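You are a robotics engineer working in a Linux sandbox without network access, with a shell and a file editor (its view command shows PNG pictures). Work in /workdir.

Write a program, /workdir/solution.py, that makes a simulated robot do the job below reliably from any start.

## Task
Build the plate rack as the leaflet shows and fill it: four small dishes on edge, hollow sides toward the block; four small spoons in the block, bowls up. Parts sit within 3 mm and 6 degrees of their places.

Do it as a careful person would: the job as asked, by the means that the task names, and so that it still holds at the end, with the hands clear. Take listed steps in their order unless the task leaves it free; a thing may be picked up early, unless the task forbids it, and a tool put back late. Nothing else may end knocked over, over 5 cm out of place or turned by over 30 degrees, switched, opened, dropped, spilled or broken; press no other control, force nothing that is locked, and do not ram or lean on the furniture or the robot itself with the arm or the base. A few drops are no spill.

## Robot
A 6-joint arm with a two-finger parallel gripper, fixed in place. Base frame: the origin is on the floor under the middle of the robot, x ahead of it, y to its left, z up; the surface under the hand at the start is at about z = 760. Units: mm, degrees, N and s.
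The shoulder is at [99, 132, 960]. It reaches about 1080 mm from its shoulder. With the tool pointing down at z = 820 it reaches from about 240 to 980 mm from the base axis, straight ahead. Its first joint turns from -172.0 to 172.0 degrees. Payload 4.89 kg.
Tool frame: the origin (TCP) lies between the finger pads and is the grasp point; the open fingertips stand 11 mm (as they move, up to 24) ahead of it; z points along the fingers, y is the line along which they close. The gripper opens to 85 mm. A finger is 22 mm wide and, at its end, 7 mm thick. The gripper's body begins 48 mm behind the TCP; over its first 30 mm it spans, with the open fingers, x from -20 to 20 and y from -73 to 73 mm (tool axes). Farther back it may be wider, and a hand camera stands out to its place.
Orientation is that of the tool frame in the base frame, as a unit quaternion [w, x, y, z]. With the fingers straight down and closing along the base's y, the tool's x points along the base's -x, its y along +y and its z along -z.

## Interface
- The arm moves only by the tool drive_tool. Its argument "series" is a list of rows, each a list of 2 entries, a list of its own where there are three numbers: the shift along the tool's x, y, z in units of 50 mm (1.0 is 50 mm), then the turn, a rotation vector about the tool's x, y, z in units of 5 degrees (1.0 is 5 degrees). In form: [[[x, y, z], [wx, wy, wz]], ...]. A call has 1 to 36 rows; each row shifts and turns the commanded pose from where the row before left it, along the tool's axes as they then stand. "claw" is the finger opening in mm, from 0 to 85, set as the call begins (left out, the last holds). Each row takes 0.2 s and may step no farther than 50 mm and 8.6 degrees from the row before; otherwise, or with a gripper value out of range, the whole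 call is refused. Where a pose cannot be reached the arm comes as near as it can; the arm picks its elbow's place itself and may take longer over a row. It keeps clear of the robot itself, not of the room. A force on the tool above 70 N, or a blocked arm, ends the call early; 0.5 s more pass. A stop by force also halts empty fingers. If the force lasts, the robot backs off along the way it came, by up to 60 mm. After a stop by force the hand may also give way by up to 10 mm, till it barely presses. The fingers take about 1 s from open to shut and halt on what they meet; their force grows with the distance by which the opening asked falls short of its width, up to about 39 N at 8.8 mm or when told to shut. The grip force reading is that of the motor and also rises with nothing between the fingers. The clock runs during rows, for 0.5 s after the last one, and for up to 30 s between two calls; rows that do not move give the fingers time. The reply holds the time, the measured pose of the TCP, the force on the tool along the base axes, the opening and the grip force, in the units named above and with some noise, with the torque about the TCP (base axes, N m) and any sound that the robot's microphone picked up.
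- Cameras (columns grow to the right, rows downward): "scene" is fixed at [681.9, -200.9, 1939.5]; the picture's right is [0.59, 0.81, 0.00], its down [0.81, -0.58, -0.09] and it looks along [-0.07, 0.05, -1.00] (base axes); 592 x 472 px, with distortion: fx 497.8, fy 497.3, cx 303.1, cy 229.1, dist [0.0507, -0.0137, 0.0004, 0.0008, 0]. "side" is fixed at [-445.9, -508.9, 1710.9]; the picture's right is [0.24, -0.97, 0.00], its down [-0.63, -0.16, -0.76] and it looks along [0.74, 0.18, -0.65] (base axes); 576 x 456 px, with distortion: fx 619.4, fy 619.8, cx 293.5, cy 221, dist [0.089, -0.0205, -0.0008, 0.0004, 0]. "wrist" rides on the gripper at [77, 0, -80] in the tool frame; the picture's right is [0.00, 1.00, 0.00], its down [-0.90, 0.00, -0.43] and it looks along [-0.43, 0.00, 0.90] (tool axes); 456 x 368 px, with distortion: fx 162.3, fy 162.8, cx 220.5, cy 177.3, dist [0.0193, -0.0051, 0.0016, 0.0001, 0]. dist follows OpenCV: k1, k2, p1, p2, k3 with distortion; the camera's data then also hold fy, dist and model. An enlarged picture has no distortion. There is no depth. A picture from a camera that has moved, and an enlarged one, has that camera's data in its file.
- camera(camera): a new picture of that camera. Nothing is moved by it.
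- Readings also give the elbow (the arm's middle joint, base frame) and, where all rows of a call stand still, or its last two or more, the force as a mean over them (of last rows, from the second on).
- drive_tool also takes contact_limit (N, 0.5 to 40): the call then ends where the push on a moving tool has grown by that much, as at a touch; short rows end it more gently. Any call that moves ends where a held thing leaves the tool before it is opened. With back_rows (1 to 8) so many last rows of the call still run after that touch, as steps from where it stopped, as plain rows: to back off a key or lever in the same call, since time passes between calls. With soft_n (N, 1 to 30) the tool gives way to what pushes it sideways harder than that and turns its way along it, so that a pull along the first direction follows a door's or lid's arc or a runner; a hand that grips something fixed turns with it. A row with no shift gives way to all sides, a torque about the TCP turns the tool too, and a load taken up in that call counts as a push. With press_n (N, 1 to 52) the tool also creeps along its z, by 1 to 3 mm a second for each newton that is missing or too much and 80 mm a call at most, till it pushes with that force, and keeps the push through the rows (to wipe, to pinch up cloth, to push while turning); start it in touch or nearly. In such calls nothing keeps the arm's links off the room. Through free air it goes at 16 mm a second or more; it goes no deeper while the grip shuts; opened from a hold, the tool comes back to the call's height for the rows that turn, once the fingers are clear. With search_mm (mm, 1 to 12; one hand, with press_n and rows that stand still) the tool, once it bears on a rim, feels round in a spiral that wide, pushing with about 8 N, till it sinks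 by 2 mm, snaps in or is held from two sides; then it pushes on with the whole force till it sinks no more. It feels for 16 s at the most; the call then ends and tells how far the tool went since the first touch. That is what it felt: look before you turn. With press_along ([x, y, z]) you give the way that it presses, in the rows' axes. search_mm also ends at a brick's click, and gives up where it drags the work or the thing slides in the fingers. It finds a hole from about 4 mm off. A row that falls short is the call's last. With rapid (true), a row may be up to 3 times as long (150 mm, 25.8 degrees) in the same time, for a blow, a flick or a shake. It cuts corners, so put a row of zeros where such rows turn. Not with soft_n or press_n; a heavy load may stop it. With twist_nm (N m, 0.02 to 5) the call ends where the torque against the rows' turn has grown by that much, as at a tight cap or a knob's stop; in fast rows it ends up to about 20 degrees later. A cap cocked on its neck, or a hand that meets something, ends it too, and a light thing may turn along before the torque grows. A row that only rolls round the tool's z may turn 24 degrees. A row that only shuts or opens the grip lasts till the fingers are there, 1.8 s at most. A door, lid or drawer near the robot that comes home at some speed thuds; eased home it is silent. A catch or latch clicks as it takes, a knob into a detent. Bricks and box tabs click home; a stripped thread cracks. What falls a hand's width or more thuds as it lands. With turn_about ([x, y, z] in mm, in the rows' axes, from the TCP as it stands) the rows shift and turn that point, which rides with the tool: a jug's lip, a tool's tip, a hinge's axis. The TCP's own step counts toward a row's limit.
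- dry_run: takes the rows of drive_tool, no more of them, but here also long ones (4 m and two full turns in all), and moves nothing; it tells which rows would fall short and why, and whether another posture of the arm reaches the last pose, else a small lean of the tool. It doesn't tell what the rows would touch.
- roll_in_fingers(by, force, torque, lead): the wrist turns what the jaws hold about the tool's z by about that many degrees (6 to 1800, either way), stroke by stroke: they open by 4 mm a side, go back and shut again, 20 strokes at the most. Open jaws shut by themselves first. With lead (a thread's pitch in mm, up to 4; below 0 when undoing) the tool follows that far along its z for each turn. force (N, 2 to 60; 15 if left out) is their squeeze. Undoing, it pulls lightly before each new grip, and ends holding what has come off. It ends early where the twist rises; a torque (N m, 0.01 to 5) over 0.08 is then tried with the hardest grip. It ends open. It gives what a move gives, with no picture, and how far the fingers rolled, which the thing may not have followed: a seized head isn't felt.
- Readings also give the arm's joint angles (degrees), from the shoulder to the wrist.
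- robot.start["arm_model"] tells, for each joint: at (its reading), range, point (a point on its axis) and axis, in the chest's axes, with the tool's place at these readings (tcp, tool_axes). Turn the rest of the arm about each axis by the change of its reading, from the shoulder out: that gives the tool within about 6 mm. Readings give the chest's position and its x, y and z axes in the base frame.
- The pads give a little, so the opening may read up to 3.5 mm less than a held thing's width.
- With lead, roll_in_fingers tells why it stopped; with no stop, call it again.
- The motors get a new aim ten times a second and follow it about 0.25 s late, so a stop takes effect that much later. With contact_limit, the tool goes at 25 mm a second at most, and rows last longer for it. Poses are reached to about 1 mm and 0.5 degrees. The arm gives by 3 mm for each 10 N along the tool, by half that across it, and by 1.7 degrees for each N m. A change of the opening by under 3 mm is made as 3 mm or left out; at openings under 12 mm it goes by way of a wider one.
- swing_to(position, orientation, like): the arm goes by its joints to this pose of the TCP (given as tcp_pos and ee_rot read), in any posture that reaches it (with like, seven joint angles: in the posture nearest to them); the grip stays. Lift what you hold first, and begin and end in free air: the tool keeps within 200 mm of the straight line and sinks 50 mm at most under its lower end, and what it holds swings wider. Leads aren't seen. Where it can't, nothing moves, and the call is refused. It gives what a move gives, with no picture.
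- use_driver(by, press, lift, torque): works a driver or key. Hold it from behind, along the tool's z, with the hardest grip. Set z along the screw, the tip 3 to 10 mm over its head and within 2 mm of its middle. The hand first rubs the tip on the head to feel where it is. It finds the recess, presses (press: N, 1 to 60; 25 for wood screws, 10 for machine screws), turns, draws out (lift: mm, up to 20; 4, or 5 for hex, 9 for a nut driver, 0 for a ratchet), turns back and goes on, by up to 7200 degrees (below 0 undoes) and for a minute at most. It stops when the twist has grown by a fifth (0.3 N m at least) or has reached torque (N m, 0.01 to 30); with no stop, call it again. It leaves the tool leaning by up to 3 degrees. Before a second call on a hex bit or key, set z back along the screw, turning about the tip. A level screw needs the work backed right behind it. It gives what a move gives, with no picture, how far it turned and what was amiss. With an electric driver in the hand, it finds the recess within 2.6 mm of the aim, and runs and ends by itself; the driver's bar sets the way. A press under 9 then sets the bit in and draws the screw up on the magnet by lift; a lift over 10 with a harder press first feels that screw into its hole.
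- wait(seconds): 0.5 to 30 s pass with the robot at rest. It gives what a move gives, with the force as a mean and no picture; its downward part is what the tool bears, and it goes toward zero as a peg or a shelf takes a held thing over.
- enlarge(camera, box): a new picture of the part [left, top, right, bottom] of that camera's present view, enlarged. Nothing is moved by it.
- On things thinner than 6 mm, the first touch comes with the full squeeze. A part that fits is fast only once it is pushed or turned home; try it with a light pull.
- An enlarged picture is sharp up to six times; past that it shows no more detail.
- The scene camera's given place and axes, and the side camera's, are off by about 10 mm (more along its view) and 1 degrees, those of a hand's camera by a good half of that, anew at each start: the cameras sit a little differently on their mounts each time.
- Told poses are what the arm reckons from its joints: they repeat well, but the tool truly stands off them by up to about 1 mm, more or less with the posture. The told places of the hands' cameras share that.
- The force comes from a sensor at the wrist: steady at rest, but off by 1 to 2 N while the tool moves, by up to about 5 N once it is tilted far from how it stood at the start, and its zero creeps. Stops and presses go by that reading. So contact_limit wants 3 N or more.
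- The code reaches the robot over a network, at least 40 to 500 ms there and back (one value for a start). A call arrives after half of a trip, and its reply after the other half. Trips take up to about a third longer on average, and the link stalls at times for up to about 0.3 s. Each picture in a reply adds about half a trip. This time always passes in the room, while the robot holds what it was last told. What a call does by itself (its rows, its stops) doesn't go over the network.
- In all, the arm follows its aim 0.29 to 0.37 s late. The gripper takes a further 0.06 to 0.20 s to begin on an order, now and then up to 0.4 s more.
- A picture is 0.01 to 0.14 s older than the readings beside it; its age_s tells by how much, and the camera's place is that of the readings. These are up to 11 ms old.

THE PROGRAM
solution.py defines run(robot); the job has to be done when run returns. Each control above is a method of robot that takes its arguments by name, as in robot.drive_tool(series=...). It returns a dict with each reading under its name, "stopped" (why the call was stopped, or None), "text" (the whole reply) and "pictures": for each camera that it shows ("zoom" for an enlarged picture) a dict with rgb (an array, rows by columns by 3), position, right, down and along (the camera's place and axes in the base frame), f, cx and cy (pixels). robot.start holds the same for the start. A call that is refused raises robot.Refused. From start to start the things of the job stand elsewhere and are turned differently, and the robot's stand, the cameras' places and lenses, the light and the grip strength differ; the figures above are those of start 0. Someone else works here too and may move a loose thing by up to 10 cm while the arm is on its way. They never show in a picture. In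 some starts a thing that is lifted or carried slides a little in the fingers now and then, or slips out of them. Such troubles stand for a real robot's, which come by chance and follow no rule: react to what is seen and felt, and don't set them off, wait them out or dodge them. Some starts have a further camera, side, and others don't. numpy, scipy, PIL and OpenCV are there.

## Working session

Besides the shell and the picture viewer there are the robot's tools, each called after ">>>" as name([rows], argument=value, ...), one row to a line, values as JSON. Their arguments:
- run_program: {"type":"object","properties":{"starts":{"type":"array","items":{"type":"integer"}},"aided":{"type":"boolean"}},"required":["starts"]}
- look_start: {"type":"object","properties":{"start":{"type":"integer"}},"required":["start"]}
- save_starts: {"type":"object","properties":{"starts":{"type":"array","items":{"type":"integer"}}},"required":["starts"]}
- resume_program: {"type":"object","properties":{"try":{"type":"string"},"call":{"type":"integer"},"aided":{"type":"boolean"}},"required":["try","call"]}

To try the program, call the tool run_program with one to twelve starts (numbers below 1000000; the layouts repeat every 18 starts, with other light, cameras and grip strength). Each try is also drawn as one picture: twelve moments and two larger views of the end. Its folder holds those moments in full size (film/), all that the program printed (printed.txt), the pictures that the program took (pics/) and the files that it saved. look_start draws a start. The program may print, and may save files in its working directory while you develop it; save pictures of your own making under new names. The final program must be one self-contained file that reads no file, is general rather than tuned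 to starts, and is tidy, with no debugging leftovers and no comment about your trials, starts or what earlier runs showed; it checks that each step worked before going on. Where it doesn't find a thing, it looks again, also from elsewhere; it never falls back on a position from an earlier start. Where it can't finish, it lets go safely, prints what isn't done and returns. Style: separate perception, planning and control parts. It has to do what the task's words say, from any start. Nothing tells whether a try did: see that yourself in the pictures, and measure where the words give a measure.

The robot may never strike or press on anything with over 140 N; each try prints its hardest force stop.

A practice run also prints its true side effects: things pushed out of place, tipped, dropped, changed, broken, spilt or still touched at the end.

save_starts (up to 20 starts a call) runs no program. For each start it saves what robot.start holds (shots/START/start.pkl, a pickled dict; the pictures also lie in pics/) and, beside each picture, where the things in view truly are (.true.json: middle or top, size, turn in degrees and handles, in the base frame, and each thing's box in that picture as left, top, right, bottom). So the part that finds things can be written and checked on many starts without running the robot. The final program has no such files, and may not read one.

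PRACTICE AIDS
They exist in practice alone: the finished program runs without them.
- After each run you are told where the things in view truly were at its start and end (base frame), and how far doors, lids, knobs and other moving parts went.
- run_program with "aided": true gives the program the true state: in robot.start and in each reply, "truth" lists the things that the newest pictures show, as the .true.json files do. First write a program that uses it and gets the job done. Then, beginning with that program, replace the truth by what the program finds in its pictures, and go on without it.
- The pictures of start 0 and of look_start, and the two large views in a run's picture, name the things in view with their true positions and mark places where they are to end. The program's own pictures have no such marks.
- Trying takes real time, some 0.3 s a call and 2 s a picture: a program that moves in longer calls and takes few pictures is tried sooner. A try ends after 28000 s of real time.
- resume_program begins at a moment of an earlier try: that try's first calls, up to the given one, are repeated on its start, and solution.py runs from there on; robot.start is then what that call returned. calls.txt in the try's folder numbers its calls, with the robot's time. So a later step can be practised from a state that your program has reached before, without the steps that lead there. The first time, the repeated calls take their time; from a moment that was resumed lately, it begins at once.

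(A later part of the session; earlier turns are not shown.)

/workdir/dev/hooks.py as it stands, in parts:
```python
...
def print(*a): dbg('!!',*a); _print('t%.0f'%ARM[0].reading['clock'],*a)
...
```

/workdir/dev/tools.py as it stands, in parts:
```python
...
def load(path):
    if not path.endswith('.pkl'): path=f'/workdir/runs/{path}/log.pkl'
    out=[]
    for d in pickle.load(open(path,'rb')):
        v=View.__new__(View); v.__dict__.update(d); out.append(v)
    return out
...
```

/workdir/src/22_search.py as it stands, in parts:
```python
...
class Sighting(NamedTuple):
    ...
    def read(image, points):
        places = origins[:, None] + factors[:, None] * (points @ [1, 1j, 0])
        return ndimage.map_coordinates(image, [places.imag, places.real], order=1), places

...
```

```bash
cd /workdir; cat src/40_control.py src/50_scout.py
```

```text
# ----------------------------------------------------------------------------------------
# Control: the arm and its camera
# ----------------------------------------------------------------------------------------


class Mishap(Exception):
    """A step did not go as it should."""


class Arm:
    """Moves the tool and keeps track of the pose that it was last told to take."""

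    def __init__(self, robot):
        self.robot, self.reading = robot, robot.start
        self.aim = self.tool

    @property
    def tool(self):
        w, x, y, z = self.reading['ee_rot']
        return pose(Rotation.from_quat([x, y, z, w]).as_matrix(), self.reading['tcp_pos'])

    @property
    def opening(self):
        return self.reading['width']

    def rows(self, poses):
        steps = [inverse(a) @ b for a, b in zip([self.aim] + poses, poses)]
        return [[(step[:3, 3] / 50).tolist(), (rotation_vector(step) / 5).tolist()] for step in steps]

    def can_follow(self, poses):
        every = len(poses) // 36 + 1
        return 'would fall short' not in self.robot.dry_run(series=self.rows(poses[::-every][::-1]))

    def follow(self, poses, **options):
        """Goes through the poses; tells whether nothing stopped the arm."""
        while poses:
            batch, poses = poses[:36], poses[36:]
            try:
                self.reading = self.robot.drive_tool(series=self.rows(batch), **options)
            except self.robot.Refused as refusal:
                raise Mishap(f'a move was refused: {refusal}') from refusal
            if self.reading['stopped']:
                self.aim = self.tool
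                return False
            self.aim = batch[-1]
        return True

    def travel(self, poses, step=48, **options):
        """A long move through free air that has to arrive."""
        for _ in range(3):
            rows = lines([self.aim] + poses, step, 8)
            if not self.follow(rows + rows[-1:], **options):
                raise Mishap(f'the arm was stopped: {self.reading["stopped"]}')
            distance, angle = apart(self.tool, poses[-1])
            if distance < 4 and angle < 2:
                self.aim = blend(self.aim, self.tool, 0.4)
                return
            self.aim, poses = self.tool, poses[-1:]
        raise Mishap('the arm fell short')

    def move(self, goal, step=20, **options):
        return self.follow(line(self.aim, goal, step, step / 4), **options)

    def creep(self, goal, near=1.5, push=8):
        """Feels its way toward the goal; tells whether it came that near to it."""
        for force in (4, push):
            arrived = self.move(goal, 3, contact_limit=force)
            if arrived or apart(self.tool, goal)[0] < near:
                break
        self.rest()
        return apart(self.tool, goal)[0] < near + arrived

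    def search(self, width, push):
        """Pushes down and feels round in a spiral until the load sinks."""
        self.follow([self.aim] * 2, press_n=push, search_mm=width, press_along=(-self.aim[2, :3]).tolist())
        self.aim = self.tool
        self.rest()

    def settle(self, goal, points, tolerance=0.5):
        """Corrects the pose until these points of the tool are where the goal has them."""
        for _ in range(5):
            if np.linalg.norm(apply(goal, points) - apply(self.tool, points), axis=1).max() < tolerance:
                break
            self.aim = blend(self.aim, self.tool, 0.5)
            self.move(goal, 8)

    def grip(self, opening):
        self.follow([self.aim], claw=opening)
        self.rest()

    def rest(self):
        self.follow([self.aim])


def told_eye(picture):
    return frame(picture['position'], picture['along'], picture['right'])


class Camera:
    """The camera on the hand, and where on the hand it is believed to sit."""

    def __init__(self, arm):
        self.arm, self.mount, self.offsets = arm, HAND_CAMERA, []
        self.whole = arm.robot.start['pictures'].get('wrist') or arm.robot.camera(camera='wrist')['pictures']['wrist']

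    def look(self, points=None):
        """A new picture with the arm at rest, enlarged to the points if some are given."""
        self.arm.rest()
        tool = self.arm.tool
        whole = View(self.whole, tool @ self.mount)
        pixels = whole.project(points) if points is not None else np.array([[0, 0], whole.size])
        low = np.clip(pixels.min(0) - 3, 0, whole.size - 40)
        high = np.clip(pixels.max(0) + 3, low + 40, whole.size)
        picture = self.arm.robot.enlarge(camera='wrist', box=[*map(float, low), *map(float, high)])['pictures']['zoom']
        exact = told_eye(picture) @ inverse(HAND_CAMERA)
        self.offsets.append(tool[:3, 3] - exact[:3, 3])
        exact = shift(np.mean(self.offsets[-12:], axis=0)) @ exact
        return View(picture, exact @ self.mount, exact, self.arm.opening)


class Pilot:
    """Takes the tool along free routes, with its load: a thing whose pose is given in the tool's axes."""

    def __init__(self, arm, bench):
        self.arm, self.bench, self.load = arm, bench, None
        self.kinematics = Kinematics(arm.robot.start)

    @property
    def planner(self):
        return Planner(self.kinematics, self.bench.solids(), self.load)

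    def extras(self, opening=None):
        """The balls that cover the fingers, as they are and at another opening."""
        return np.concatenate([fingers(width) for width in (self.arm.opening, opening) if width is not None])

    def go(self, goal, opening=None):
        """Tells whether there was a route to the goal."""
        options = {'step': 20} if self.load else {} if opening is None else {'claw': opening}
        for poses in itertools.islice(self.planner.routes(self.arm.aim, goal, self.extras(opening)), 4):
            if self.arm.can_follow(poses):
                self.arm.travel(poses, **options)
                return True
        return False

    def withdraw(self, goal):
        """Goes straight toward the goal for as long as the arm itself has room."""
        clearance = Planner(self.kinematics, self.bench.solids()).clearance
        self.arm.follow(list(itertools.takewhile(lambda tool: clearance(tool) > -25, line(self.arm.aim, goal, 9, 2))))

    def rise(self):
        self.withdraw(self.planner.lifted(self.arm.aim, min(self.bench.table + 300, self.arm.aim[2, 3] + 130)))


# ----------------------------------------------------------------------------------------
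# The job: looking round
# ----------------------------------------------------------------------------------------


class Scout:
    """Takes the camera round the table and keeps the bench up to date."""

    def __init__(self, pilot):
        self.pilot, self.arm, self.bench, self.camera = pilot, pilot.arm, pilot.bench, Camera(pilot.arm)

    def begin(self):
        rise = max(self.bench.table + 400 - self.arm.aim[2, 3], 1)
        self.arm.travel([shift(0, 0, rise) @ self.arm.aim], claw=85)
        self.seek_base()
        self.calibrate(470)
        self.survey()
        self.calibrate(230)

    def overlook(self, spot, half):
        """A picture from high above of the square round a spot, or None if the arm can't get there."""
        for lean in (0.15, 0.35, 0.55, 0.75):
            attitude = frame(spot, lean * level(spot) - UP, -level(spot))
            tool = view_pose(self.camera.mount, spot, 480 * np.hypot(1, lean), attitude)
            if self.pilot.planner.clearance(tool) > 22 and self.pilot.go(tool, 85):
                return self.camera.look(apply(frame(spot, UP, level(spot)), corners([-half, half], [-half, half], [0])))
        return None

    def seek_base(self):
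        """Looks where the overhead camera suggests the base, then all round."""
        picture = self.arm.robot.camera(camera='scene')['pictures']['scene']
        view, top = View(picture, told_eye(picture)), shift(0, 0, self.bench.table + BASE_HEIGHT)
        hints = Survey([view], view.on_plane(view.centre, top)[0], 650).candidates(BASE.outline, top, range(0, 180, 3), 2)
        ring = [apply(top, radius * heading(degrees)) for radius in (550, 800) for degrees in range(-90, 91, 30)]
        for spot in [hint[:3, 3] for _, hint in hints] + ring:
            view = self.overlook(spot, 240)
            sighting = view and sight_base(view, spot)
            if sighting:
                self.bench.base = sighting.pose
                return
        raise Mishap('the base was not found')

    def calibrate(self, distance):
        """Measures the camera's mount and the base's pose together, on the base's holes."""
        bench = self.bench
        for _ in range(4):
            sightings = []
            for tool in self.pilot.planner.circuit(self.camera.mount, bench.base[:3, 3], distance, self.pilot.extras()):
                if self.pilot.go(tool):
                    sighting = sight_base(self.camera.look(BASE.hull(bench.base, distance / 10)), bench.base[:3, 3])
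                    if sighting:
                        bench.base = sighting.pose
                        sightings.append(sighting)
            if len(sightings) < 4:
                self.seek_base()
                continue
            mount, base, error = calibrate(sightings, bench.base)
            if error < distance / 130:
                self.camera.mount, bench.base, bench.table = mount, base, base[2, 3] - BASE_HEIGHT
                return
        raise Mishap('the hand camera could not be measured')

    def sweep(self, further, count):
        """Pictures along an arc round the robot that runs so much further out than the base."""
        middle = self.bench.base[:3, 3]
        radius = np.hypot(*middle[:2]) + further
        angles = bearing(middle) + np.degrees(170 / radius) * np.arange(-count, count + 1)
        if bearing(self.arm.aim[:3, 3]) > bearing(middle):
            angles = angles[::-1]
        views = [self.overlook(radius * heading(degrees) + middle[2] * UP, 230) for degrees in angles]
        return [view for view in views if view]

    def survey(self, upset=None, spot=None):
        """Finds the leaflet and the loose parts, of which one kind may have fallen near a spot; looks on while some are lacking."""
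        bench, views = self.bench, self.sweep(0, 3)
        for further, radius in ((260, 370), (-130, 720), (400, 720)):
            views += self.sweep(further, 3)
            if bench.leaflet is None:
                found = find(Survey(views, bench.base[:3, 3], 400), LEAFLET, LAID_OUT[LEAFLET], bench.table, 5)
                bench.leaflet = found[0].pose if found else None
            if bench.leaflet is not None:
                self.take_stock(Survey(views, bench.base[:3, 3], 720), upset and Survey(views, spot, radius, upset is SPOON), upset)
                if not any(map(bench.lacks, HANDLING)):
                    return
        if bench.leaflet is None:
            raise Mishap('the leaflet was not found')

    def take_stock(self, survey, around_spot, upset):
        """Lists the loose things.  Those that have stayed come first, then the plainest kinds; they rule out others in their room."""
        bench = self.bench
        known, bench.loose = [thing for thing in bench.loose if not bench.doubts(thing)], []
        bench.admit([examine(survey.views, thing.kind, thing.lie, thing.pose) for thing in known])
        for kind in (BLOCK, DISH, SPOON, DIVIDER):
            if kind is upset or bench.lacks(kind):
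                found = find(survey, kind, LAID_OUT[kind], bench.table, 16, bench.known())
                if upset:
                    found += find(around_spot if kind is upset else survey, kind, FALLEN[kind], bench.table, 12, bench.known())
                bench.admit(found)

    def find_base(self):
        """Measures the base anew, with whatever is on it."""
        bench = self.bench
        tops = [moved_outline(place.pose, BLOCK.outline) for place in bench.built if place.kind is BLOCK]
        rack = Kind('rack', np.concatenate([BASE.outline] + tops), [])
        lie = LAID_OUT[BASE]._replace(turns=range(0, 360, 3), least=0.35)
        found = find(Survey(self.sweep(0, 1), bench.base[:3, 3], 400), rack, lie, bench.table, 5)
        if not found:
            raise Mishap('the base was not found again')
        bench.base = min((found[0].pose @ twin for twin in BASE.twins), key=lambda where: apart(where, bench.base)[1])
        first, second = (fit_rack([view], bench.base, bench.built).pose for view in self.views_of(BASE.hull(bench.base, 10), 330))
        bench.base = blend(first, second, 0.5)

    def views_of(self, points, distance, count=2, opening=None):
        """Near pictures of the points, from so many sides."""
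        choices = self.pilot.planner.viewpoints(self.camera.mount, points.mean(0), distance, count, self.pilot.extras(opening))
        for tools in itertools.islice(choices, 8):
            first = np.argmin([apart(tool, self.arm.aim)[0] for tool in tools])
            views = [self.camera.look(points) for tool in tools[first:] + tools[:first] if self.pilot.go(tool, opening)]
            if len(views) == count:
                return views
        raise Mishap('no way was found to a near view')

    def inspect(self, thing):
        """Measures a loose thing from near by; tells whether it is there."""
        result = measure(self.views_of(thing.kind.hull(thing.pose, 12), 220, 4 if thing.fallen or thing.kind is DIVIDER else 2, 20), thing)
        if result.quality < 0.85 * thing.lie.least:
            self.bench.loose.remove(thing)
            self.bench.phantoms.append(thing)
            return False
        thing.pose = result.pose
        return True

    def confirm(self, thing):
        """Checks from where the hand is that the thing has stayed in its place."""
        view = self.camera.look(thing.kind.hull(thing.pose, 8))
        if fit([view], thing.kind.outline, thing.pose, (1, 1, 1, 0.5, 0.5, 0.5), (4, 2), 0.7).quality < 0.3:
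            self.bench.phantoms.append(thing)
            raise Mishap('it is no longer where it was seen')

    def follow_base(self, least=0.0):
        """Keeps up with the base, which slides easily; shifts below 'least' are put down to the view."""
        bench = self.bench
        result = fit_rack([self.camera.look(BASE.hull(bench.base, 10))], bench.base, bench.built)
        if result.quality < 0.48:
            raise Mishap('the base has moved')
        if np.abs(BASE.hull(result.pose) - BASE.hull(bench.base)).max() > least:
            bench.base = result.pose

    def sight_slots(self):
        """The base's pose as the block's slots show it from here."""
        base, seat = self.bench.base, STEPS[1][0].pose
        view = self.camera.look(BLOCK.hull(base @ seat, 10))
        result = fit([view], moved_outline(seat, BLOCK.outline), base, (2, 2, 0, 0, 0, 1), about=base @ seat)
        if result.quality < 0.35:
            raise Mishap('the base has moved')
        return result.pose

    def view_load(self):
        load = self.pilot.load
        if load.kind is not SPOON:
            return self.camera.look(load.kind.hull(self.arm.tool @ load.pose, 25))
        view = self.camera.look(apply(self.arm.tool @ load.pose, corners([-85, 45], [-10, 10], [-8, 8])))
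        view.opening = None
        return view

    def check_load(self):
        """Measures how the load sits in the fingers."""
        load, view = self.pilot.load, self.view_load()
        result = fit_held(view, load.kind, view.tool @ load.pose, HANDLING[load.kind].play)
        if result.quality < 0.3:
            raise Mishap(f'the {load.kind.name} is not seen in the fingers')
        load.pose, load.quality = inverse(view.tool) @ result.pose, result.quality

    def load_stays(self, place):
        """Tells whether the load, sunk into its place, still sits in the fingers as it did."""
        load, view = self.pilot.load, self.view_load()
        where = view.tool @ load.pose
        rows = above(self.bench.base[2, 3] + place.sunk, where, held_outline(load.kind, apply(inverse(where), view.eye[:3, 3])))
        return fit([view], rows, where, (2, 1, 1, 2, 2, 1), (5, 2), 0.7).quality > 0.7 * min(load.quality, 0.65)

    def view_from(self, azimuth, points):
        """A slanting picture of the points, or None if the arm can't get there."""
        tools = self.pilot.planner.vantages(self.camera.mount, points.mean(0), 290, azimuth, self.pilot.extras())
        return self.camera.look(points) if any(map(self.pilot.go, itertools.islice(tools, 6))) else None

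    def review(self, kind):
        """Looks at the rack from two sides: which places for a kind are no longer filled, and what has fallen into others."""
        bench, places = self.bench, [place for place in PLACES if place.kind is kind]
        points = np.concatenate([kind.hull(bench.base @ place.pose, 15) for place in places])
        front = bearing(bench.base[:3, 1] * np.sign(apply(inverse(bench.base), self.pilot.kinematics.foot)[1]))
        views = [view for view in (self.view_from(front + aside, points) for aside in (45, -45)) if view]
        if not views:
            raise Mishap('no way was found to a view of the rack')
        strays = []
        for place in places:
            result = fit_standing(views, place, bench.base)
            if place in bench.built and result.quality < STANDING[kind]:
                bench.built.remove(place)
            elif place not in bench.built and result.quality > STANDING[kind]:
                strays.append(Thing(kind, result.pose, FALLEN[kind], 1.0))
        return strays
```

```bash
cd /workdir; cat src/60_build.py; cat dev/hooks.py dev/x5.py dev/mk.sh dev/tools.py
```

```text
# ----------------------------------------------------------------------------------------
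# The job: building
# ----------------------------------------------------------------------------------------

PATIENCE = 10   # how many mishaps in a row are borne


class Builder:
    """Works through the leaflet's steps."""

    def __init__(self, robot):
        self.arm, self.bench = Arm(robot), Bench()
        self.pilot = Pilot(self.arm, self.bench)
        self.scout = Scout(self.pilot)
        self.plan = self.origin = self.spot = None

    def build(self):
        self.scout.begin()
        mishaps, fewest, upset = 0, len(PLACES), None
        while self.bench.free_places():
            place = self.bench.next_place()
            try:
                if upset:
                    self.recover(upset, give_back=mishaps % 3 == 0)
                else:
                    self.bring(place)
                upset = None
            except Mishap as mishap:
                print(f'{place.kind.name.capitalize()}: {mishap}.')
                mishaps, upset = mishaps + 1, place.kind
                if self.pilot.load:
                    self.spot = self.arm.tool[:3, 3]
                if mishaps > PATIENCE:
                    raise Mishap(f'a {place.kind.name} could not be set in') from mishap
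            if len(self.bench.free_places()) < fewest:
                mishaps, fewest = 0, len(self.bench.free_places())
        self.pilot.rise()

    def bring(self, place):
        """Fills a place; on the way, things may have to be laid down elsewhere."""
        for _ in range(4):
            if not self.pilot.load:
                self.pick(place)
            if self.plan.direct:
                self.deliver(place)
                return self.release(place)
            self.lay_down()
        raise Mishap('no grasp takes it to its place')

    def holds(self):
        if self.pilot.load is None:
            return False
        least, most = HANDLING[self.pilot.load.kind].width
        return (0.8 if self.plan.grasp.rough else least) < self.arm.opening < most

    def recover(self, kind, give_back):
        """Gets clear, and looks anew at whatever may have changed."""
        arm, pilot = self.arm, self.pilot
        arm.rest()
        if arm.opening < 0.8:
            pilot.load = None
        if not pilot.load and arm.aim[2, 3] < self.bench.table + 300:
            self.let_go(arm.opening + 10)
        pilot.rise()
        self.scout.find_base()
        if pilot.load and (give_back or not self.holds()):
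            self.give_back()
        if not pilot.load:
            self.bench.admit(self.scout.review(kind))
            self.scout.survey(kind, self.spot)

    def let_go(self, opening):
        self.arm.grip(min(opening, 85))
        self.pilot.load = None
        self.pilot.withdraw(self.arm.aim @ shift(0, 0, -45))

    def give_back(self):
        """Sets the load down where it was taken, or else on a free spot further along the row."""
        pilot, load, handling = self.pilot, self.pilot.load, HANDLING[self.pilot.load.kind]
        for aside in sorted(range(-240, 241, 30), key=abs):
            tool = shift(aside * self.bench.leaflet[:3, 0]) @ self.origin
            free = distances(moved_balls(shift(0, 0, 10) @ tool @ load.pose, load.kind.balls), self.bench.things()).min() > 0
            if (free or not aside) and pilot.go(shift(0, 0, handling.lift + 40) @ tool):
                self.spot = tool[:3, 3]
                self.arm.creep(shift(0, 0, -20 if aside else 0) @ tool)
                return self.let_go(max(handling.release, self.arm.opening + 8))
        raise Mishap('no way was found to put it back')

    def pick(self, place):
        """Takes a fallen part if there is one, else the nearest that can be taken."""
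        bench = self.bench
        for thing in sorted((thing for thing in bench.loose if thing.kind is place.kind), key=lambda thing: (
                bench.doubts(thing), -thing.quality if thing.fallen else apart(thing.pose, bench.base)[0])):
            if self.scout.inspect(thing):
                plans = GraspPlanner(self.pilot.kinematics, bench, thing).plans(place)
                cramped = thing.fallen and not (plans and plans[0].merit > -12)
                if cramped and self.take_block_away(thing) or self.take_by(thing, plans):
                    return
            elif bench.lacks(place.kind):
                self.spot = thing.pose[:3, 3]
                raise Mishap('one is not where it was seen')
        raise Mishap('none can be taken')

    def take_block_away(self, thing):
        """Makes room for a thing, if the block is still where it was laid out; tells whether it took the block."""
        blocks = [other for other in self.bench.loose if other.kind is BLOCK and other is not thing and not other.fallen]
        return any(self.scout.inspect(block) and self.take_by(block, GraspPlanner(self.pilot.kinematics, self.bench, block).asides())
                   for block in blocks)

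    def take_by(self, thing, plans):
        """Takes a thing by the first plan to which there is a route; tells whether there was one."""
        for plan in plans[:8]:
            if self.pilot.go(thing.pose @ plan.grasp.tool @ shift(0, 0, -40), plan.grasp.opening):
                self.take(thing, plan)
                return True
        return False

    def take(self, thing, plan):
        arm, bench, handling, grasp = self.arm, self.bench, HANDLING[thing.kind], plan.grasp
        tool, self.spot = thing.pose @ grasp.tool, thing.pose[:3, 3]
        bench.failed_grasps.append(tool)
        self.scout.confirm(thing)
        near = tool @ shift(0, 0, -fingertip(grasp.opening) - 4)
        arm.move(near, 8)
        arm.settle(near, [[0, 0, fingertip(grasp.opening)]])
        if not arm.creep(tool, grasp.slack):
            raise Mishap('the fingers met something beside it')
        held = shift((inverse(arm.tool) @ tool)[:3, 3] * [1, 0, 1]) @ grasp.held
        self.plan, self.origin = plan, arm.tool
        bench.loose.remove(thing)
        if not thing.fallen:
            bench.vacated.append(thing)
        for opening, motions in [(nip, [shift(0, 0, 15)]) for nip in grasp.nips] + [(0, plan.way_up)]:
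            arm.grip(opening)
            if not arm.follow(lines([arm.aim] + [motion @ arm.aim for motion in motions], 5, 3), contact_limit=12):
                raise Mishap('it does not come up')
        self.pilot.load = Thing(thing.kind, held)
        arm.move(shift(0, 0, handling.lift - 25) @ arm.aim, 15)
        if not self.holds():
            raise Mishap('it is not in the fingers as it should be')
        bench.failed_grasps.pop()
        if not grasp.rough:
            self.scout.check_load()

    def lay_down(self):
        """Lays the load on its rest."""
        load, rest = self.pilot.load, self.bench.base @ self.plan.goal
        for _ in range(2):
            if not self.pilot.go(shift(0, 0, 28) @ rest @ inverse(load.pose)):
                raise Mishap('no way was found to lay it down')
            if not self.plan.grasp.rough:
                self.scout.check_load()
        self.arm.creep(shift(0, 0, -3) @ rest @ inverse(load.pose), push=4)
        self.let_go(self.plan.grasp.opening)
        self.bench.loose.append(Thing(load.kind, rest, FALLEN[load.kind], 1.0))

    def deliver(self, place):
        arm, load, handling, base = self.arm, self.pilot.load, HANDLING[place.kind], self.bench.base

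        def carrying(along, up, across=0.0):
            return base @ shift(along, across, up) @ self.plan.goal @ inverse(load.pose)

        along, up = handling.way_in[0]
        if not self.pilot.go(carrying(along, handling.hover)):
            raise Mishap('no way was found to carry it')
        if place.kind is SPOON:
            base = self.scout.sight_slots()
        else:
            self.scout.follow_base(3 if place.kind is DISH else 0)
            base = self.bench.base
        self.scout.check_load()
        if Planner(self.pilot.kinematics, self.bench.solids()).clearance(carrying(0, 0)) < -15:
            raise Mishap('it sits too far off in the fingers')
        for along, up in handling.way_in:
            if not arm.creep(carrying(along, up), 4):
                raise Mishap('it met something on its way in')
        foot = load.kind.hull(load.pose)
        foot = foot[np.argsort(apply(arm.tool, foot)[:, 2])[:4]]
        for across in (0, 1.5, -1.5, 3, -3) if place.kind is SPOON else (0, 0, 0):
            arm.move(carrying(0, up, across), 6)
            arm.settle(carrying(0, up, across), foot)
            goal = carrying(0, handling.short, across)
            if not arm.creep(goal, handling.slack, handling.push) and handling.search:
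                arm.search(handling.search, handling.push)
            if not self.holds():
                raise Mishap('it has left the fingers')
            if apart(arm.tool, goal)[0] < handling.slack and (place.kind is DISH or self.scout.load_stays(place)):
                return
            arm.move(shift(0, 0, carrying(0, up)[2, 3] - arm.aim[2, 3]) @ arm.aim, 6)
            if handling.search:
                self.scout.follow_base()
                base = self.bench.base
            self.scout.check_load()
        raise Mishap('it does not go in')

    def release(self, place):
        bench = self.bench
        self.let_go(HANDLING[place.kind].release)
        bench.built.append(place)
        self.spot = (bench.base @ place.pose)[:3, 3]
        if HANDLING[place.kind].search:
            self.scout.follow_base()
        filled = len(bench.built)
        self.scout.review(place.kind)
        if len(bench.built) < filled:
            raise Mishap('one is not in its place')
        if not bench.free_places(place.kind):
            bench.loose = [thing for thing in bench.loose if thing.kind is not place.kind]

    def give_up(self):
        """Sets down what is held and takes the hand clear."""
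        try:
            self.arm.rest()
            if self.holds():
                self.pilot.rise()
                self.give_back()
            self.pilot.rise()
        except Mishap as mishap:
            print(f'While clearing up: {mishap}.')


def run(robot):
    builder = Builder(robot)
    try:
        builder.build()
    except Mishap as mishap:
        builder.give_up()
        left = [f'{len(places)} x {places[0].kind.name}' for places in map(builder.bench.free_places, HANDLING) if places]
        print(f'Not done, since {mishap}. Not on the rack: {", ".join(left) or "nothing"}.')


import pickle,sys,time,random,base64,zlib
np.set_printoptions(precision=2,suppress=True,linewidth=170)
U=unit([-1,-1,0]); V=unit([1,-1,0])
STUCK=[]; LOG=[]; DBG=[]; ARM=[None]; CALLS=[0]; CHECKPOINTS=[]; RESUME=None
DROPS={}; DROP=[None]; RNG=random.Random(); ONLY=None; EXTRA=None
KINDS={k.name:k for k in (BASE,LEAFLET,DIVIDER,BLOCK,DISH,SPOON)}; ALL=list(PLACES); SKIP=False; TRUTH={}
def dbg(*a): DBG.append('t%.0f '%(ARM[0].reading['clock'] if ARM[0] else 0)+' '.join(str(x) for x in a))
class Counting:
    def __init__(s,r): s.r=r
    def __getattr__(s,n):
        x=getattr(s.r,n)
        if n in('start','Refused'): return x
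        def f(*a,**k):
            CALLS[0]+=1; r=x(*a,**k)
            if n=='enlarge':
                for t in r.get('truth') or []: TRUTH[(t['name'],*(int(c//6) for c in t['centre']))]=t
            return r
        return f
_look=Camera.look
def look(self,points=None):
    v=_look(self,points); v.clock=self.arm.reading['clock']; v.fits=[]; v.index=len(LOG); v.caller=sys._getframe(1).f_code.co_name; v.caller=sys._getframe(2).f_code.co_name if v.caller=='view_load' else v.caller; LOG.append(v)
    if len(LOG)>25: LOG[-25].__dict__.pop('slopes',None)
    return v
Camera.look=look
_init=Arm.__init__
def init(self,robot): _init(self,robot); ARM[0]=self
Arm.__init__=init
NAMES={id(k.outline):k.name for k in KINDS.values()}
_fit=fit
def fit(views,outline,guess,*a,**k):
    r=_fit(views,outline,guess,*a,**k); who=sys._getframe(1).f_code.co_name
    if who=='<genexpr>': who='inspect'
    if who=='measure': who='inspect'
    elif who=='inspect': who='attempt'
    if who not in('examine','attempt','fit_standing','inspect'):
        for v in views:
            if hasattr(v,'fits') and len(v.fits)<40: v.fits.append((outline,r.pose,r.quality))
        E=inverse(guess)@r.pose
        dbg('  fit',who,NAMES.get(id(outline),len(outline)),[getattr(v,'index','') for v in views],'q%.2f n%d'%(r.quality,r.shown),E[:3,3],rotation_vector(E),*((r.pose[:3,3].round(),'tilt %.0f'%angle_between(r.pose[:3,2],UP)) if who=='inspect' else ()))
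    return r
_stock=Scout.take_stock
def take_stock(self,*a):
    t=time.process_time(); _stock(self,*a)
    for v in LOG: v.__dict__.pop('slopes',None)
    dbg('  stock %.0fs'%(time.process_time()-t),' '.join('%s%s %.2f(%d,%d,%d)'%(x.kind.name[:3],'' if x.lie is LAID_OUT.get(x.kind) else '*',x.quality,*x.pose[:3,3]) for x in self.bench.loose))
Scout.take_stock=take_stock
_cal=calibrate
def calibrate(s,b):
    r=_cal(s,b); E=inverse(HAND_CAMERA)@r[0]; dbg('calibrated',[len(x[2]) for x in s],E[:3,3],rotation_vector(E),'base',r[1][:3,3],'%.2f'%bearing(r[1][:3,0]),'err %.2f'%r[2]); return r
def say(a,t=''):
    r=a.reading; dbg(t,np.array(r['tcp_pos']),'F',r.get('mean force',r['wrist_force']),'w',r['width'],('force' if 'as much as was asked' in (r['stopped'] or '') else (r['stopped'] or '')[:50]),r.get('sound',''))
_follow=Arm.follow
def follow(self,poses,**k):
    if DROP[0] is not None and len(poses)>1 and 'search_mm' not in k and 'claw' not in k:
        lengths=np.cumsum([sum(apart(a,b)) for a,b in zip([self.aim]+poses,poses)]); n=int(np.searchsorted(lengths,DROP[0])); DROP[0]-=lengths[-1]
        if DROP[0]<0:
            DROP[0]=None; _follow(self,poses[:n],**k); p=self.aim[:3,3].round()
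            _follow(self,poses[n:n+4],claw=min(self.opening+9,85)); _follow(self,[self.aim],claw=0); _follow(self,[self.aim])
            self.reading['stopped']='the held thing left the tool (made)'; self.aim=self.tool; print('DROP made at',p); return False
    r=_follow(self,poses,**k)
    if (not r and ('contact_limit' not in k or 'left' in self.reading['stopped']) and 'search_mm' not in k) or self.reading.get('sound'): say(self,'  stop '+str(k))
    return r
Arm.follow=follow
_cf=Arm.can_follow
def can_follow(self,poses):
    r=_cf(self,poses)
    if not r: dbg('dry run refused',poses[-1][:3,3])
    return r
Arm.can_follow=can_follow
_go=Pilot.go
def go(self,goal,*a,**k):
    r=_go(self,goal,*a,**k)
    if not r: dbg('no route',sys._getframe(1).f_code.co_name,goal[:3,3],'%.0f %.0f'%(self.planner.clearance(self.arm.aim,self.extras()),self.planner.clearance(goal,self.extras()))); STUCK.append(([tuple(x) for x in self.bench.solids()],self.arm.aim,goal,self.extras(*a),self.load and (self.load.kind.name,self.load.pose)))
    return r
Pilot.go=go
def save_log():
    pickle.dump(STUCK,open('stuck.pkl','wb')); pickle.dump(CHECKPOINTS,open('checkpoints.pkl','wb'))
    pickle.dump([{k:x for k,x in v.__dict__.items() if k!='slopes'} for v in LOG],open('log.pkl','wb'))
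    open('debug.txt','w').write('\n'.join(DBG)+'\n')
_creep=Arm.creep
def creep(self,goal,*a,**k):
    r=_creep(self,goal,*a,**k); dbg('  creep',r,self.tool[:3,3]-goal[:3,3],'F',self.reading['wrist_force']); return r
Arm.creep=creep
_grip=Arm.grip
def grip(self,o):
    if o>9: DROP[0]=None
    _grip(self,o); say(self,'grip %g'%o)
    if sys._getframe(1).f_code.co_name=='take' and DROP[0] is None and o==0:
        n,p,lo,hi=DROPS.get(TAKEN[0].name,(0,0,0,0))
        if n and RNG.random()<p: DROPS[TAKEN[0].name]=(n-1,p,lo,hi); DROP[0]=RNG.uniform(lo,hi)
Arm.grip=grip
TAKEN=[None]
def pack(t): return (t.kind.name,t.pose,None if t.lie is None else t.lie is LAID_OUT.get(t.kind),t.quality)
def unpack(x): k=KINDS[x[0]]; return Thing(k,x[1],None if x[2] is None else (LAID_OUT if x[2] else FALLEN)[k],x[3])
def checkpoint(b,what):
    e=b.bench
    CHECKPOINTS.append(dict(call=CALLS[0],what=what,clock=b.arm.reading['clock'],kin={k:([tuple(s) for s in x] if k=='stand' else x) for k,x in b.pilot.kinematics.__dict__.items()},mount=b.scout.camera.mount,
        table=e.table,base=e.base,leaflet=e.leaflet,built=[ALL.index(p) for p in e.built],loose=[pack(t) for t in e.loose],vacated=[pack(t) for t in e.vacated],row=list(e.row),
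        phantoms=[pack(t) for t in e.phantoms],failed=list(e.failed_grasps),load=b.pilot.load and pack(b.pilot.load),origin=b.origin,spot=b.spot,plan=b.plan and (b.plan.merit,tuple(b.plan.grasp),*b.plan[2:])))
    return '#%d'%(len(CHECKPOINTS)-1)
for _n in ('pick','take','lay_down','deliver','release','recover'):
    def _wrap(f,n):
        def g(self,*a,**k):
            if n=='take': TAKEN[0]=a[0].kind
            dbg('==',n,getattr(a[0],'kind',a[0]).name if a else '','w',self.arm.opening,checkpoint(self,n) if n in('pick','recover') else '',
                *(('merit %.0f'%a[1].merit,'direct' if a[1].direct else 'rest %s'%a[1].goal[:2,3].round(),'z',a[1].grasp.tool[:3,2],'at',a[1].grasp.tool[:3,3].round()) if n=='take' else ()))
            r=f(self,*a,**k)
            if n=='release' and EXTRA: EXTRA(self,*a)
            return r
        return g
    setattr(Builder,_n,_wrap(getattr(Builder,_n),_n))
def restore(b,c):
    e=b.bench; e.table,e.base,e.leaflet,e.row,e.failed_grasps=c['table'],c['base'],c['leaflet'],c['row'],c['failed']
    e.built=[ALL[i] for i in c['built']]; e.loose=[unpack(x) for x in c['loose']]; e.phantoms=[unpack(x) for x in c['phantoms']]; e.vacated=[unpack(x) for x in c['vacated']]
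    b.scout.camera.mount=c['mount']; b.pilot.load=c['load'] and unpack(c['load']); b.origin=c['origin']; b.spot=c['spot']; b.plan=c['plan'] and Plan(c['plan'][0],Grasp(*c['plan'][1]),*c['plan'][2:])
_run=run
def run(robot):
    RNG.seed(str(robot.start['tcp_pos'])+str(DROPS))
    if RESUME:
        c=pickle.loads(zlib.decompress(base64.b64decode(RESUME))); CALLS[0]=c['call']
        def kin(self,start): self.__dict__.update(c['kin']); self.stand=[Solid(*s) for s in self.stand]
        Kinematics.__init__=kin; Scout.begin=lambda self:None
        _b=Builder.build; _r=Builder.bring; todo=[c['what']=='recover']
        def build(self): restore(self,c); _b(self)
        def bring(self,place):
            if todo[0]: todo[0]=False; raise Mishap('resumed')
            _r(self,place)
        Builder.build=build; Builder.bring=bring
    if ONLY: PLACES[:]=[p for p in PLACES if p.kind.name in ONLY]
    if SKIP:
        _c=Builder.build
        def build2(self):
            while True:
                try: return _c(self)
                except Mishap as m:
                    if 'could not be set' not in str(m) or 'divider' in str(m) or 'block' in str(m): raise
                    print('SKIP',m); self.give_up(); self.pilot.load=None; PLACES.remove(self.bench.next_place()); Scout.begin=lambda self:None
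        Builder.build=build2
    try: _run(Counting(robot))
    finally: save_log()
_fl=fit_held
def fit_held(view,kind,where,play):
    r=_fl(view,kind,where,play); E=inverse(where)@r.pose; p=apply(inverse(where)@view.tool,[0,0,18]); dbg('  load [%d] q%.2f'%(view.index,r.quality),apply(E,p)-p,rotation_vector(E))
    view.fits[:]=[(held_outline(kind,apply(inverse(r.pose),view.eye[:3,3])),r.pose,r.quality)]; return r
_search=Arm.search
def search(self,*a): p=self.tool[:3,3]; _search(self,*a); dbg('  search',self.tool[:3,3]-p)
Arm.search=search
_print=print
def print(*a): dbg('!!',*a); _print('t%.0f'%ARM[0].reading['clock'],*a)
_stands=fit_standing; QS=[]
def fit_standing(views,place,base):
    r=_stands(views,place,base); QS.append(r); return r
_review=Scout.review
def review(self,kind):
    n=len(LOG); was=''.join('x' if p in self.bench.built else '-' for p in PLACES if p.kind is kind); del QS[:]; r=_review(self,kind)
    dbg('  review',kind.name,list(range(n,len(LOG))),was,*['%.2f'%q.quality for q in QS])
    for v in LOG[n:]: v.fits[:]=[(kind.outline,q.pose,q.quality) for q in QS]
    return r
Scout.review=review
_measure=measure
def measure(views,thing):
    r=_measure(views,thing); E=inverse(thing.pose)@r.pose
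    for v in views: v.fits[:]=[(thing.kind.outline,r.pose,r.quality)]
    dbg('  fit inspect',thing.kind.name+'*'*thing.fallen,[v.index for v in views],'q%.2f n%d'%(r.quality,r.shown),E[:3,3].round(),rotation_vector(E).round(),r.pose[:3,3].round(),'tilt %.0f'%angle_between(r.pose[:3,2],UP)); return r
_survey=Scout.survey
def survey(self,upset=None,spot=None):
    TRUTH.clear(); _survey(self,upset,spot)
    if upset and TRUTH:
        known=[p.points.mean(0) for p in self.bench.rack() if p.kind is upset]
        dbg('  truth',' '.join('(%d,%d,%d) tilt %d'%(*t['centre'],t['tilt']) for t in TRUTH.values() if t['name'] in('wire divider','spoon block','small steel dish','small steel spoon') and t['name'].endswith(upset.name) and all(np.hypot(*(k-t['centre'])[:2])>14 for k in known)))
Scout.survey=survey

DROPS={'divider':(1,0.35,50,380),'block':(1,0.15,30,300),'dish':(1,0.3,30,520),'spoon':(1,0.35,40,450)}; SKIP=True; PATIENCE=4
#!/bin/bash
# dev/mk.sh experiment.py : all of src, hooks, then the experiment's run()
cd /workdir
(cat src/[0-9]*.py dev/hooks.py; cat $1) > solution.py && python3 -c "import solution"
import pickle,glob,json,sys,os,time
for f in sorted(glob.glob('/workdir/src/[0-9]*.py')): exec(compile(open(f).read(),f,'exec'))
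np.set_printoptions(precision=2,suppress=True,linewidth=200)
U=unit([-1,-1,0]); V=unit([1,-1,0])
def load(path):
    if not path.endswith('.pkl'): path=f'/workdir/runs/{path}/log.pkl'
    out=[]
    for d in pickle.load(open(path,'rb')):
        v=View.__new__(View); v.__dict__.update(d); out.append(v)
    return out
def draw(v,items=None,scale=1,text=''):
    im=cv2.resize(v.rgb,None,fx=scale,fy=scale,interpolation=cv2.INTER_CUBIC)
    if items is None: items=[f[:2] for f in v.fits[-6:]]; text+=' '+' '.join('%.2f'%f[2] for f in v.fits[-6:])
    for rows,T in items:
        P=apply(T,rows[:,:3]); side=unit(np.cross(rows[:,3:6]@T[:3,:3].T,P-v.eye[:3,3]))
        for sg in (1,-1):
            Q=P+sg*side*rows[:,6:7]
            for q,h in zip(v.project(Q),v.shows(Q)):
                if np.abs(q).max()<5000: cv2.circle(im,tuple(np.int32(np.round(((q+.5)*scale-.5)*16))),14,(0,255,0) if h else (255,0,0),-1,cv2.LINE_AA,4)
    cv2.putText(im,text,(3,14),0,.45,(255,255,0),1,cv2.LINE_AA)
    return im
def show(ims,path='/workdir/pics/a.png',cols=3):
    h=max(i.shape[0] for i in ims); w=max(i.shape[1] for i in ims); rows=-(-len(ims)//cols); W=np.zeros((rows*h,min(cols,len(ims))*w,3),np.uint8)
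    for k,i in enumerate(ims): W[k//cols*h:k//cols*h+i.shape[0],k%cols*w:k%cols*w+i.shape[1]]=i
    cv2.imwrite(path,W[...,::-1])
KINDS={k.name:k for k in (BASE,LEAFLET,DIVIDER,BLOCK,DISH,SPOON)}
def unpack(x): k=KINDS[x[0]]; return Thing(k,x[1],None if x[2] is None else (LAID_OUT if x[2] else FALLEN)[k],x[3])
def state(run,n):
    c=pickle.load(open(f'/workdir/runs/{run}/checkpoints.pkl','rb'))[n]; e=Bench()
    e.table,e.base,e.leaflet,e.row,e.failed_grasps=c['table'],c['base'],c['leaflet'],c['row'],c['failed']
    c.setdefault('vacated',[]); e.built=[PLACES[i] for i in c['built']]; e.loose=[unpack(x) for x in c['loose']]; e.phantoms=[unpack(x) for x in c['phantoms']]; e.vacated=[unpack(x) for x in c['vacated']]
    k=Kinematics.__new__(Kinematics); k.__dict__.update(c['kin']); k.stand=[Solid(*s) for s in k.stand]
    return e,k,c
if __name__=='__main__':
    L=load(sys.argv[1]); sc=float(sys.argv[2]); idx=[int(i) for i in sys.argv[3:]] or range(len(L))
    show([draw(L[i],None,sc,'%d t%.0f'%(i,L[i].clock)) for i in idx],cols=max(1,int(4.2/sc)))
```

```bash
cd /workdir; for r in runs/033*; do echo $r; cut -c1-200 $r/debug.txt | grep -v stock; done; python3 - <<'E'
exec(open('dev/tools.py').read().split("if __name__")[0])
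L=load('033_start22'); print([(v.index,v.caller,int(v.clock)) for v in L])
E
cat dev/t44.py dev/t46.py
```

```text
runs/033_start22
t41 calibrated [10, 10, 10, 10, 10] [ 3.42  5.72 -1.57] [ 0.57 -0.35 -0.17] base [ 650.33 -338.73  780.22] -135.06 err 0.21
t299 !! Not done, since the hand camera could not be measured. Not on the rack: 5 x divider, 1 x block, 4 x dish, 4 x spoon.
runs/033_start30
t51 calibrated [10, 10, 10, 10, 10] [-0.37 -8.2   7.81] [-0.66  0.4  -0.1 ] base [ 454.87 -271.21  778.27] -130.30 err 1.39
t352 !! Not done, since the hand camera could not be measured. Not on the rack: 5 x divider, 1 x block, 4 x dish, 4 x spoon.
runs/033_start32
t49 calibrated [10, 10, 10, 10, 10] [-6.66 -2.23 16.32] [-0.32 -0.34  0.06] base [ 571.06 -262.29  780.23] -138.50 err 0.44
t346 !! Not done, since the hand camera could not be measured. Not on the rack: 5 x divider, 1 x block, 4 x dish, 4 x spoon.
runs/033_start34
t43 calibrated [10, 10, 10, 10, 10] [-9.15  4.03 12.83] [0.26 0.12 0.34] base [ 623.75 -333.17  780.39] -134.27 err 1.22
t300 !! Not done, since the hand camera could not be measured. Not on the rack: 5 x divider, 1 x block, 4 x dish, 4 x spoon.
runs/033_start38
t44 calibrated [10, 10, 10, 10, 10] [ 2.29 -1.05  3.65] [ 0.21 -0.22  0.04] base [ 525.55 -202.89  780.29] -144.01 err 0.28
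t309 !! Not done, since the hand camera could not be measured. Not on the rack: 5 x divider, 1 x block, 4 x dish, 4 x spoon.
runs/033_start39
t42 calibrated [10, 10, 10, 10, 10] [-7.13 -3.53  5.7 ] [-0.12  0.42  0.17] base [ 544.35 -233.26  779.93] -134.92 err 0.22
t298 !! Not done, since the hand camera could not be measured. Not on the rack: 5 x divider, 1 x block, 4 x dish, 4 x spoon.
runs/033_start40
t53 calibrated [10, 10, 10, 10, 10] [ 3.89  4.46 -1.69] [ 0.   -0.14 -0.3 ] base [ 651.59 -340.71  780.86] -135.01 err 0.44
t392 !! Not done, since the hand camera could not be measured. Not on the rack: 5 x divider, 1 x block, 4 x dish, 4 x spoon.
runs/033_start41
t42 calibrated [10, 10, 10, 10, 10] [ 0.92 -2.91 -3.  ] [ 0.11 -0.16  0.35] base [ 643.57 -329.65  780.74] -137.43 err 0.21
t297 !! Not done, since the hand camera could not be measured. Not on the rack: 5 x divider, 1 x block, 4 x dish, 4 x spoon.
runs/033_start42
t44 calibrated [10, 10, 10, 10, 10] [ 0.79 -4.04 -3.41] [-0.2  -0.46  0.64] base [ 508.63 -268.24  780.3 ] -135.05 err 0.50
t298 !! Not done, since the hand camera could not be measured. Not on the rack: 5 x divider, 1 x block, 4 x dish, 4 x spoon.
runs/033_start43
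t48 calibrated [10, 10, 10, 10, 10] [ 2.48 -1.76 13.26] [-0.13  0.22 -0.22] base [ 579.14 -269.24  780.09] -135.05 err 0.26
t333 !! Not done, since the hand camera could not be measured. Not on the rack: 5 x divider, 1 x block, 4 x dish, 4 x spoon.
[(0, 'overlook', 6), (1, 'calibrate', 13), (2, 'calibrate', 20), (3, 'calibrate', 25), (4, 'calibrate', 33), (5, 'calibrate', 40), (6, 'overlook', 51), (7, 'overlook', 55), (8, 'overlook', 59), (9, 'overlook', 62), (10, 'overlook', 66), (11, 'overlook', 69), (12, 'overlook', 73), (13, 'overlook', 76), (14, 'overlook', 80), (15, 'overlook', 83), (16, 'overlook', 86), (17, 'overlook', 90), (18, 'overlook', 93), (19, 'overlook', 97), (20, 'calibrate', 117), (21, 'calibrate', 124), (22, 'calibrate', 129), (23, 'calibrate', 138), (24, 'calibrate', 145), (25, 'overlook', 157), (26, 'calibrate', 163), (27, 'calibrate', 171), (28, 'calibrate', 176), (29, 'calibrate', 184), (30, 'calibrate', 192), (31, 'overlook', 203), (32, 'calibrate', 210), (33, 'calibrate', 218), (34, 'calibrate', 223), (35, 'calibrate', 231), (36, 'calibrate', 238), (37, 'overlook', 250), (38, 'calibrate', 257), (39, 'calibrate', 264), (40, 'calibrate', 269), (41, 'calibrate', 278), (42, 'calibrate', 285), (43, 'overlook', 297)]
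import sys; sys.path.insert(0,'dev')
from tools import *
import re
for s in sys.argv[1:]:
    L=load(s); txt=open(f'runs/{s}/debug.txt').read(); m=re.search(r'base \[([^\]]*)\] (\S+)',txt); spot=np.array(m.group(1).split(),float)
    S=[sight_base(v,spot) for v in L if v.caller=='calibrate']; S=[x for x in S if x][:10]
    base=frame(spot,UP,heading(float(m.group(2))))
    f0=[x.view.focal.copy() for x in S]
    def solve(free,S=S):
        def errors(st,split=False):
            full=np.zeros(14); full[free]=st
            mount=HAND_CAMERA@nudge(full[:6]); where=base@nudge(full[6:12]); out=[]
            for (v,_,holes,px),f in zip(S,f0):
                v.eye=v.tool@mount; v.focal=f*(1+full[12]/100)*[1,1+full[13]/100]; d=np.linalg.norm(v.eye[:3,3]-apply(where,holes.mean(0)))
                out.append((v.project(apply(where,holes))-px)*d/v.focal)
            return (out,full) if split else np.r_[np.concatenate(out).ravel(),full[:6]/[30,30,30,5,5,5],full[8]/3]
        r=least_squares(errors,np.zeros(len(free))); out,full=errors(r.x,True)
        print('  rms %.2f'%np.concatenate(out).std(),full,' '.join('%.1f,%.1f/%.2f'%(*o.mean(0),(o-o.mean(0)).std()) for o in out))
    print(s,len(S))
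    solve([0,1,2,3,4,5,6,7,8,11]); solve([0,1,2,3,4,5,6,7,8,11,12]); solve(list(range(12))); solve(list(range(14)))
import sys; sys.path.insert(0,'dev')
from tools import *
e,k,c=state('032_start35',0); rng=np.random.default_rng(0); L=load('032_start35'); proto=L[1]
pl=Planner(k,e.solids())
def circuit(distance,sides):
    out=[]
    for index, spin in enumerate((-80, 0, 0, 80, 150)):
        target=e.base[:3,3]; upright = frame([0, 0, 0], -UP, -level(target)) @ turn(UP, spin)
        for tilt, aside in itertools.product((25, 12), (0, 40, -40, 80, -80, 120, -120)):
            attitude = turn(heading(bearing(target) + 144 * index + aside), tilt) @ upright
            tool = view_pose(HAND_CAMERA, target, distance, attitude)@turn_at(HAND_CAMERA[:3,3],EX,sides[index])
            if pl.clearance(tool, fingers(85)) > 22: out.append(tool); break
    return out
import copy
for sides in ((0,)*5,(25,-25,25,-25,0),(25,-25,25,25,-25),(-25,-25,25,25,25),(32,-32,32,-32,32)):
  for d in (470,230):
    tools=circuit(d,sides); E=[]
    for t in range(25):
        S=[]
        for tool in tools:
            v=copy.copy(proto); v.tool=tool; v.eye=tool@nudge(rng.normal(size=6)*[.25,.25,.25,.02,.02,.02])@HAND_CAMERA
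            S.append(Sighting(v,e.base,HOLES,v.project(apply(e.base,HOLES))+rng.normal(size=(10,2))*.1))
        m,b,err=calibrate(S,e.base); D=inverse(HAND_CAMERA)@m; E.append(np.r_[D[:3,3],rotation_vector(D),(b-e.base)[:3,3]])
    print(sides,d,len(tools),np.sqrt((np.array(E)**2).mean(0)))
```

```bash
cd /workdir; python3 dev/tools.py 033_start22 0.8 1 2 3 4 5 20 21 22 23 24; python3 dev/t44.py 033_start30 033_start34 033_start22
```

```text
033_start30 10
  rms 0.80 [-3.05 -3.49  9.78  0.01  0.68 -0.03  0.24 -0.38  0.81  0.    0.   -0.06  0.    0.  ] 1.2,0.6/0.24 -0.9,1.0/0.17 0.7,-0.8/0.10 -1.4,-0.1/0.54 0.6,-1.6/0.50 0.2,0.7/0.19 0.1,-0.1/0.22 -0.5,0.3/0.17 0.3,-0.1/0.23 -0.1,0.3/0.17
  rms 0.80 [-2.82 -3.75 10.21 -0.04  0.65 -0.05  0.19 -0.37  0.7   0.    0.   -0.03 -0.21  0.  ] 1.0,0.6/0.28 -0.7,1.0/0.21 0.6,-0.8/0.12 -1.5,-0.0/0.55 0.7,-1.7/0.47 0.1,0.8/0.20 0.2,-0.1/0.17 -0.6,0.4/0.18 0.4,-0.1/0.19 -0.2,0.4/0.18
  rms 0.80 [-3.05 -3.47  9.79  0.02  0.68 -0.03  0.25 -0.36  0.47 -0.1   0.29 -0.05  0.    0.  ] 1.2,0.6/0.24 -0.9,1.0/0.18 0.7,-0.8/0.15 -1.5,-0.1/0.47 0.6,-1.6/0.52 0.2,0.7/0.18 0.1,-0.1/0.23 -0.5,0.3/0.17 0.3,-0.1/0.24 -0.1,0.3/0.16
  rms 0.79 [-2.85 -3.67 10.17 -0.06  0.66 -0.04  0.21 -0.35  0.43 -0.02  0.34 -0.03 -0.2  -0.17] 1.0,0.5/0.24 -0.8,1.0/0.27 0.6,-0.8/0.20 -1.5,-0.0/0.52 0.6,-1.6/0.52 0.2,0.7/0.24 0.2,-0.1/0.24 -0.6,0.3/0.21 0.4,-0.1/0.24 -0.2,0.3/0.20
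033_start34 10
  rms 0.59 [-6.74  1.62 11.72 -0.08 -0.11  0.27 -0.25  0.04 -0.2   0.    0.   -0.    0.    0.  ] -0.9,0.4/0.21 -0.0,-0.9/0.12 -0.2,0.2/0.20 1.4,-0.1/0.22 -0.5,1.1/0.18 0.3,-0.2/0.15 0.2,-0.3/0.12 -0.6,-0.1/0.38 0.2,0.0/0.13 0.1,-0.3/0.13
  rms 0.58 [-6.51  1.31 12.43 -0.14 -0.14  0.25 -0.27  0.07 -0.31  0.    0.    0.03 -0.29  0.  ] -1.1,0.4/0.25 0.2,-1.0/0.12 -0.3,0.1/0.21 1.3,-0.0/0.22 -0.5,1.1/0.24 0.3,-0.2/0.15 0.1,-0.3/0.10 -0.4,-0.1/0.22 0.2,0.0/0.13 -0.0,-0.3/0.12
  rms 0.59 [-6.75  1.61 11.71 -0.08 -0.11  0.27 -0.25  0.03 -0.15  0.05 -0.04 -0.01  0.    0.  ] -0.9,0.4/0.22 -0.0,-1.0/0.13 -0.2,0.2/0.19 1.4,-0.1/0.20 -0.5,1.1/0.17 0.3,-0.2/0.15 0.2,-0.3/0.13 -0.6,-0.1/0.38 0.2,0.0/0.13 0.1,-0.3/0.14
  rms 0.54 [-6.38  1.32 12.55 -0.02 -0.16  0.25 -0.28  0.07 -0.41 -0.02 -0.31 -0.   -0.27  0.64] -1.0,0.4/0.24 0.4,-0.9/0.17 -0.3,-0.0/0.19 1.2,-0.1/0.25 -0.4,0.8/0.22 0.3,-0.1/0.16 0.1,-0.1/0.21 -0.5,-0.2/0.27 0.3,0.1/0.13 -0.0,-0.1/0.23
033_start22 10
  rms 0.21 [ 3.63  5.61 -1.39  0.57 -0.37 -0.2   0.13  0.13 -0.34  0.    0.    0.01  0.    0.  ] 0.0,-0.3/0.11 -0.2,0.1/0.12 0.0,0.1/0.12 0.1,0.2/0.05 -0.0,0.0/0.11 -0.2,0.3/0.22 0.2,-0.0/0.12 0.2,-0.2/0.10 0.0,0.0/0.15 -0.2,-0.2/0.12
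  rms 0.21 [ 3.62  5.63 -1.45  0.57 -0.36 -0.2   0.13  0.12 -0.32  0.    0.    0.01  0.02  0.  ] 0.0,-0.3/0.11 -0.2,0.1/0.12 0.0,0.1/0.12 0.1,0.2/0.04 -0.0,0.0/0.11 -0.2,0.3/0.22 0.2,-0.0/0.12 0.2,-0.2/0.10 0.0,0.0/0.15 -0.2,-0.2/0.12
  rms 0.20 [ 3.63  5.58 -1.41  0.56 -0.36 -0.2   0.13  0.12 -0.48  0.02  0.14  0.01  0.    0.  ] 0.0,-0.4/0.09 -0.2,0.1/0.12 0.0,0.1/0.12 0.1,0.2/0.06 -0.0,0.0/0.10 -0.2,0.3/0.21 0.2,-0.0/0.12 0.2,-0.2/0.12 0.0,0.0/0.13 -0.2,-0.2/0.12
  rms 0.18 [ 3.62  5.58 -1.34  0.62 -0.36 -0.21  0.17  0.13 -0.6  -0.05  0.03  0.01  0.01  0.26] 0.1,-0.3/0.10 -0.1,0.1/0.07 -0.0,0.1/0.12 0.0,0.1/0.07 0.0,-0.1/0.06 -0.1,0.3/0.19 0.2,0.1/0.06 0.1,-0.2/0.12 0.1,0.1/0.11 -0.2,-0.1/0.07
```

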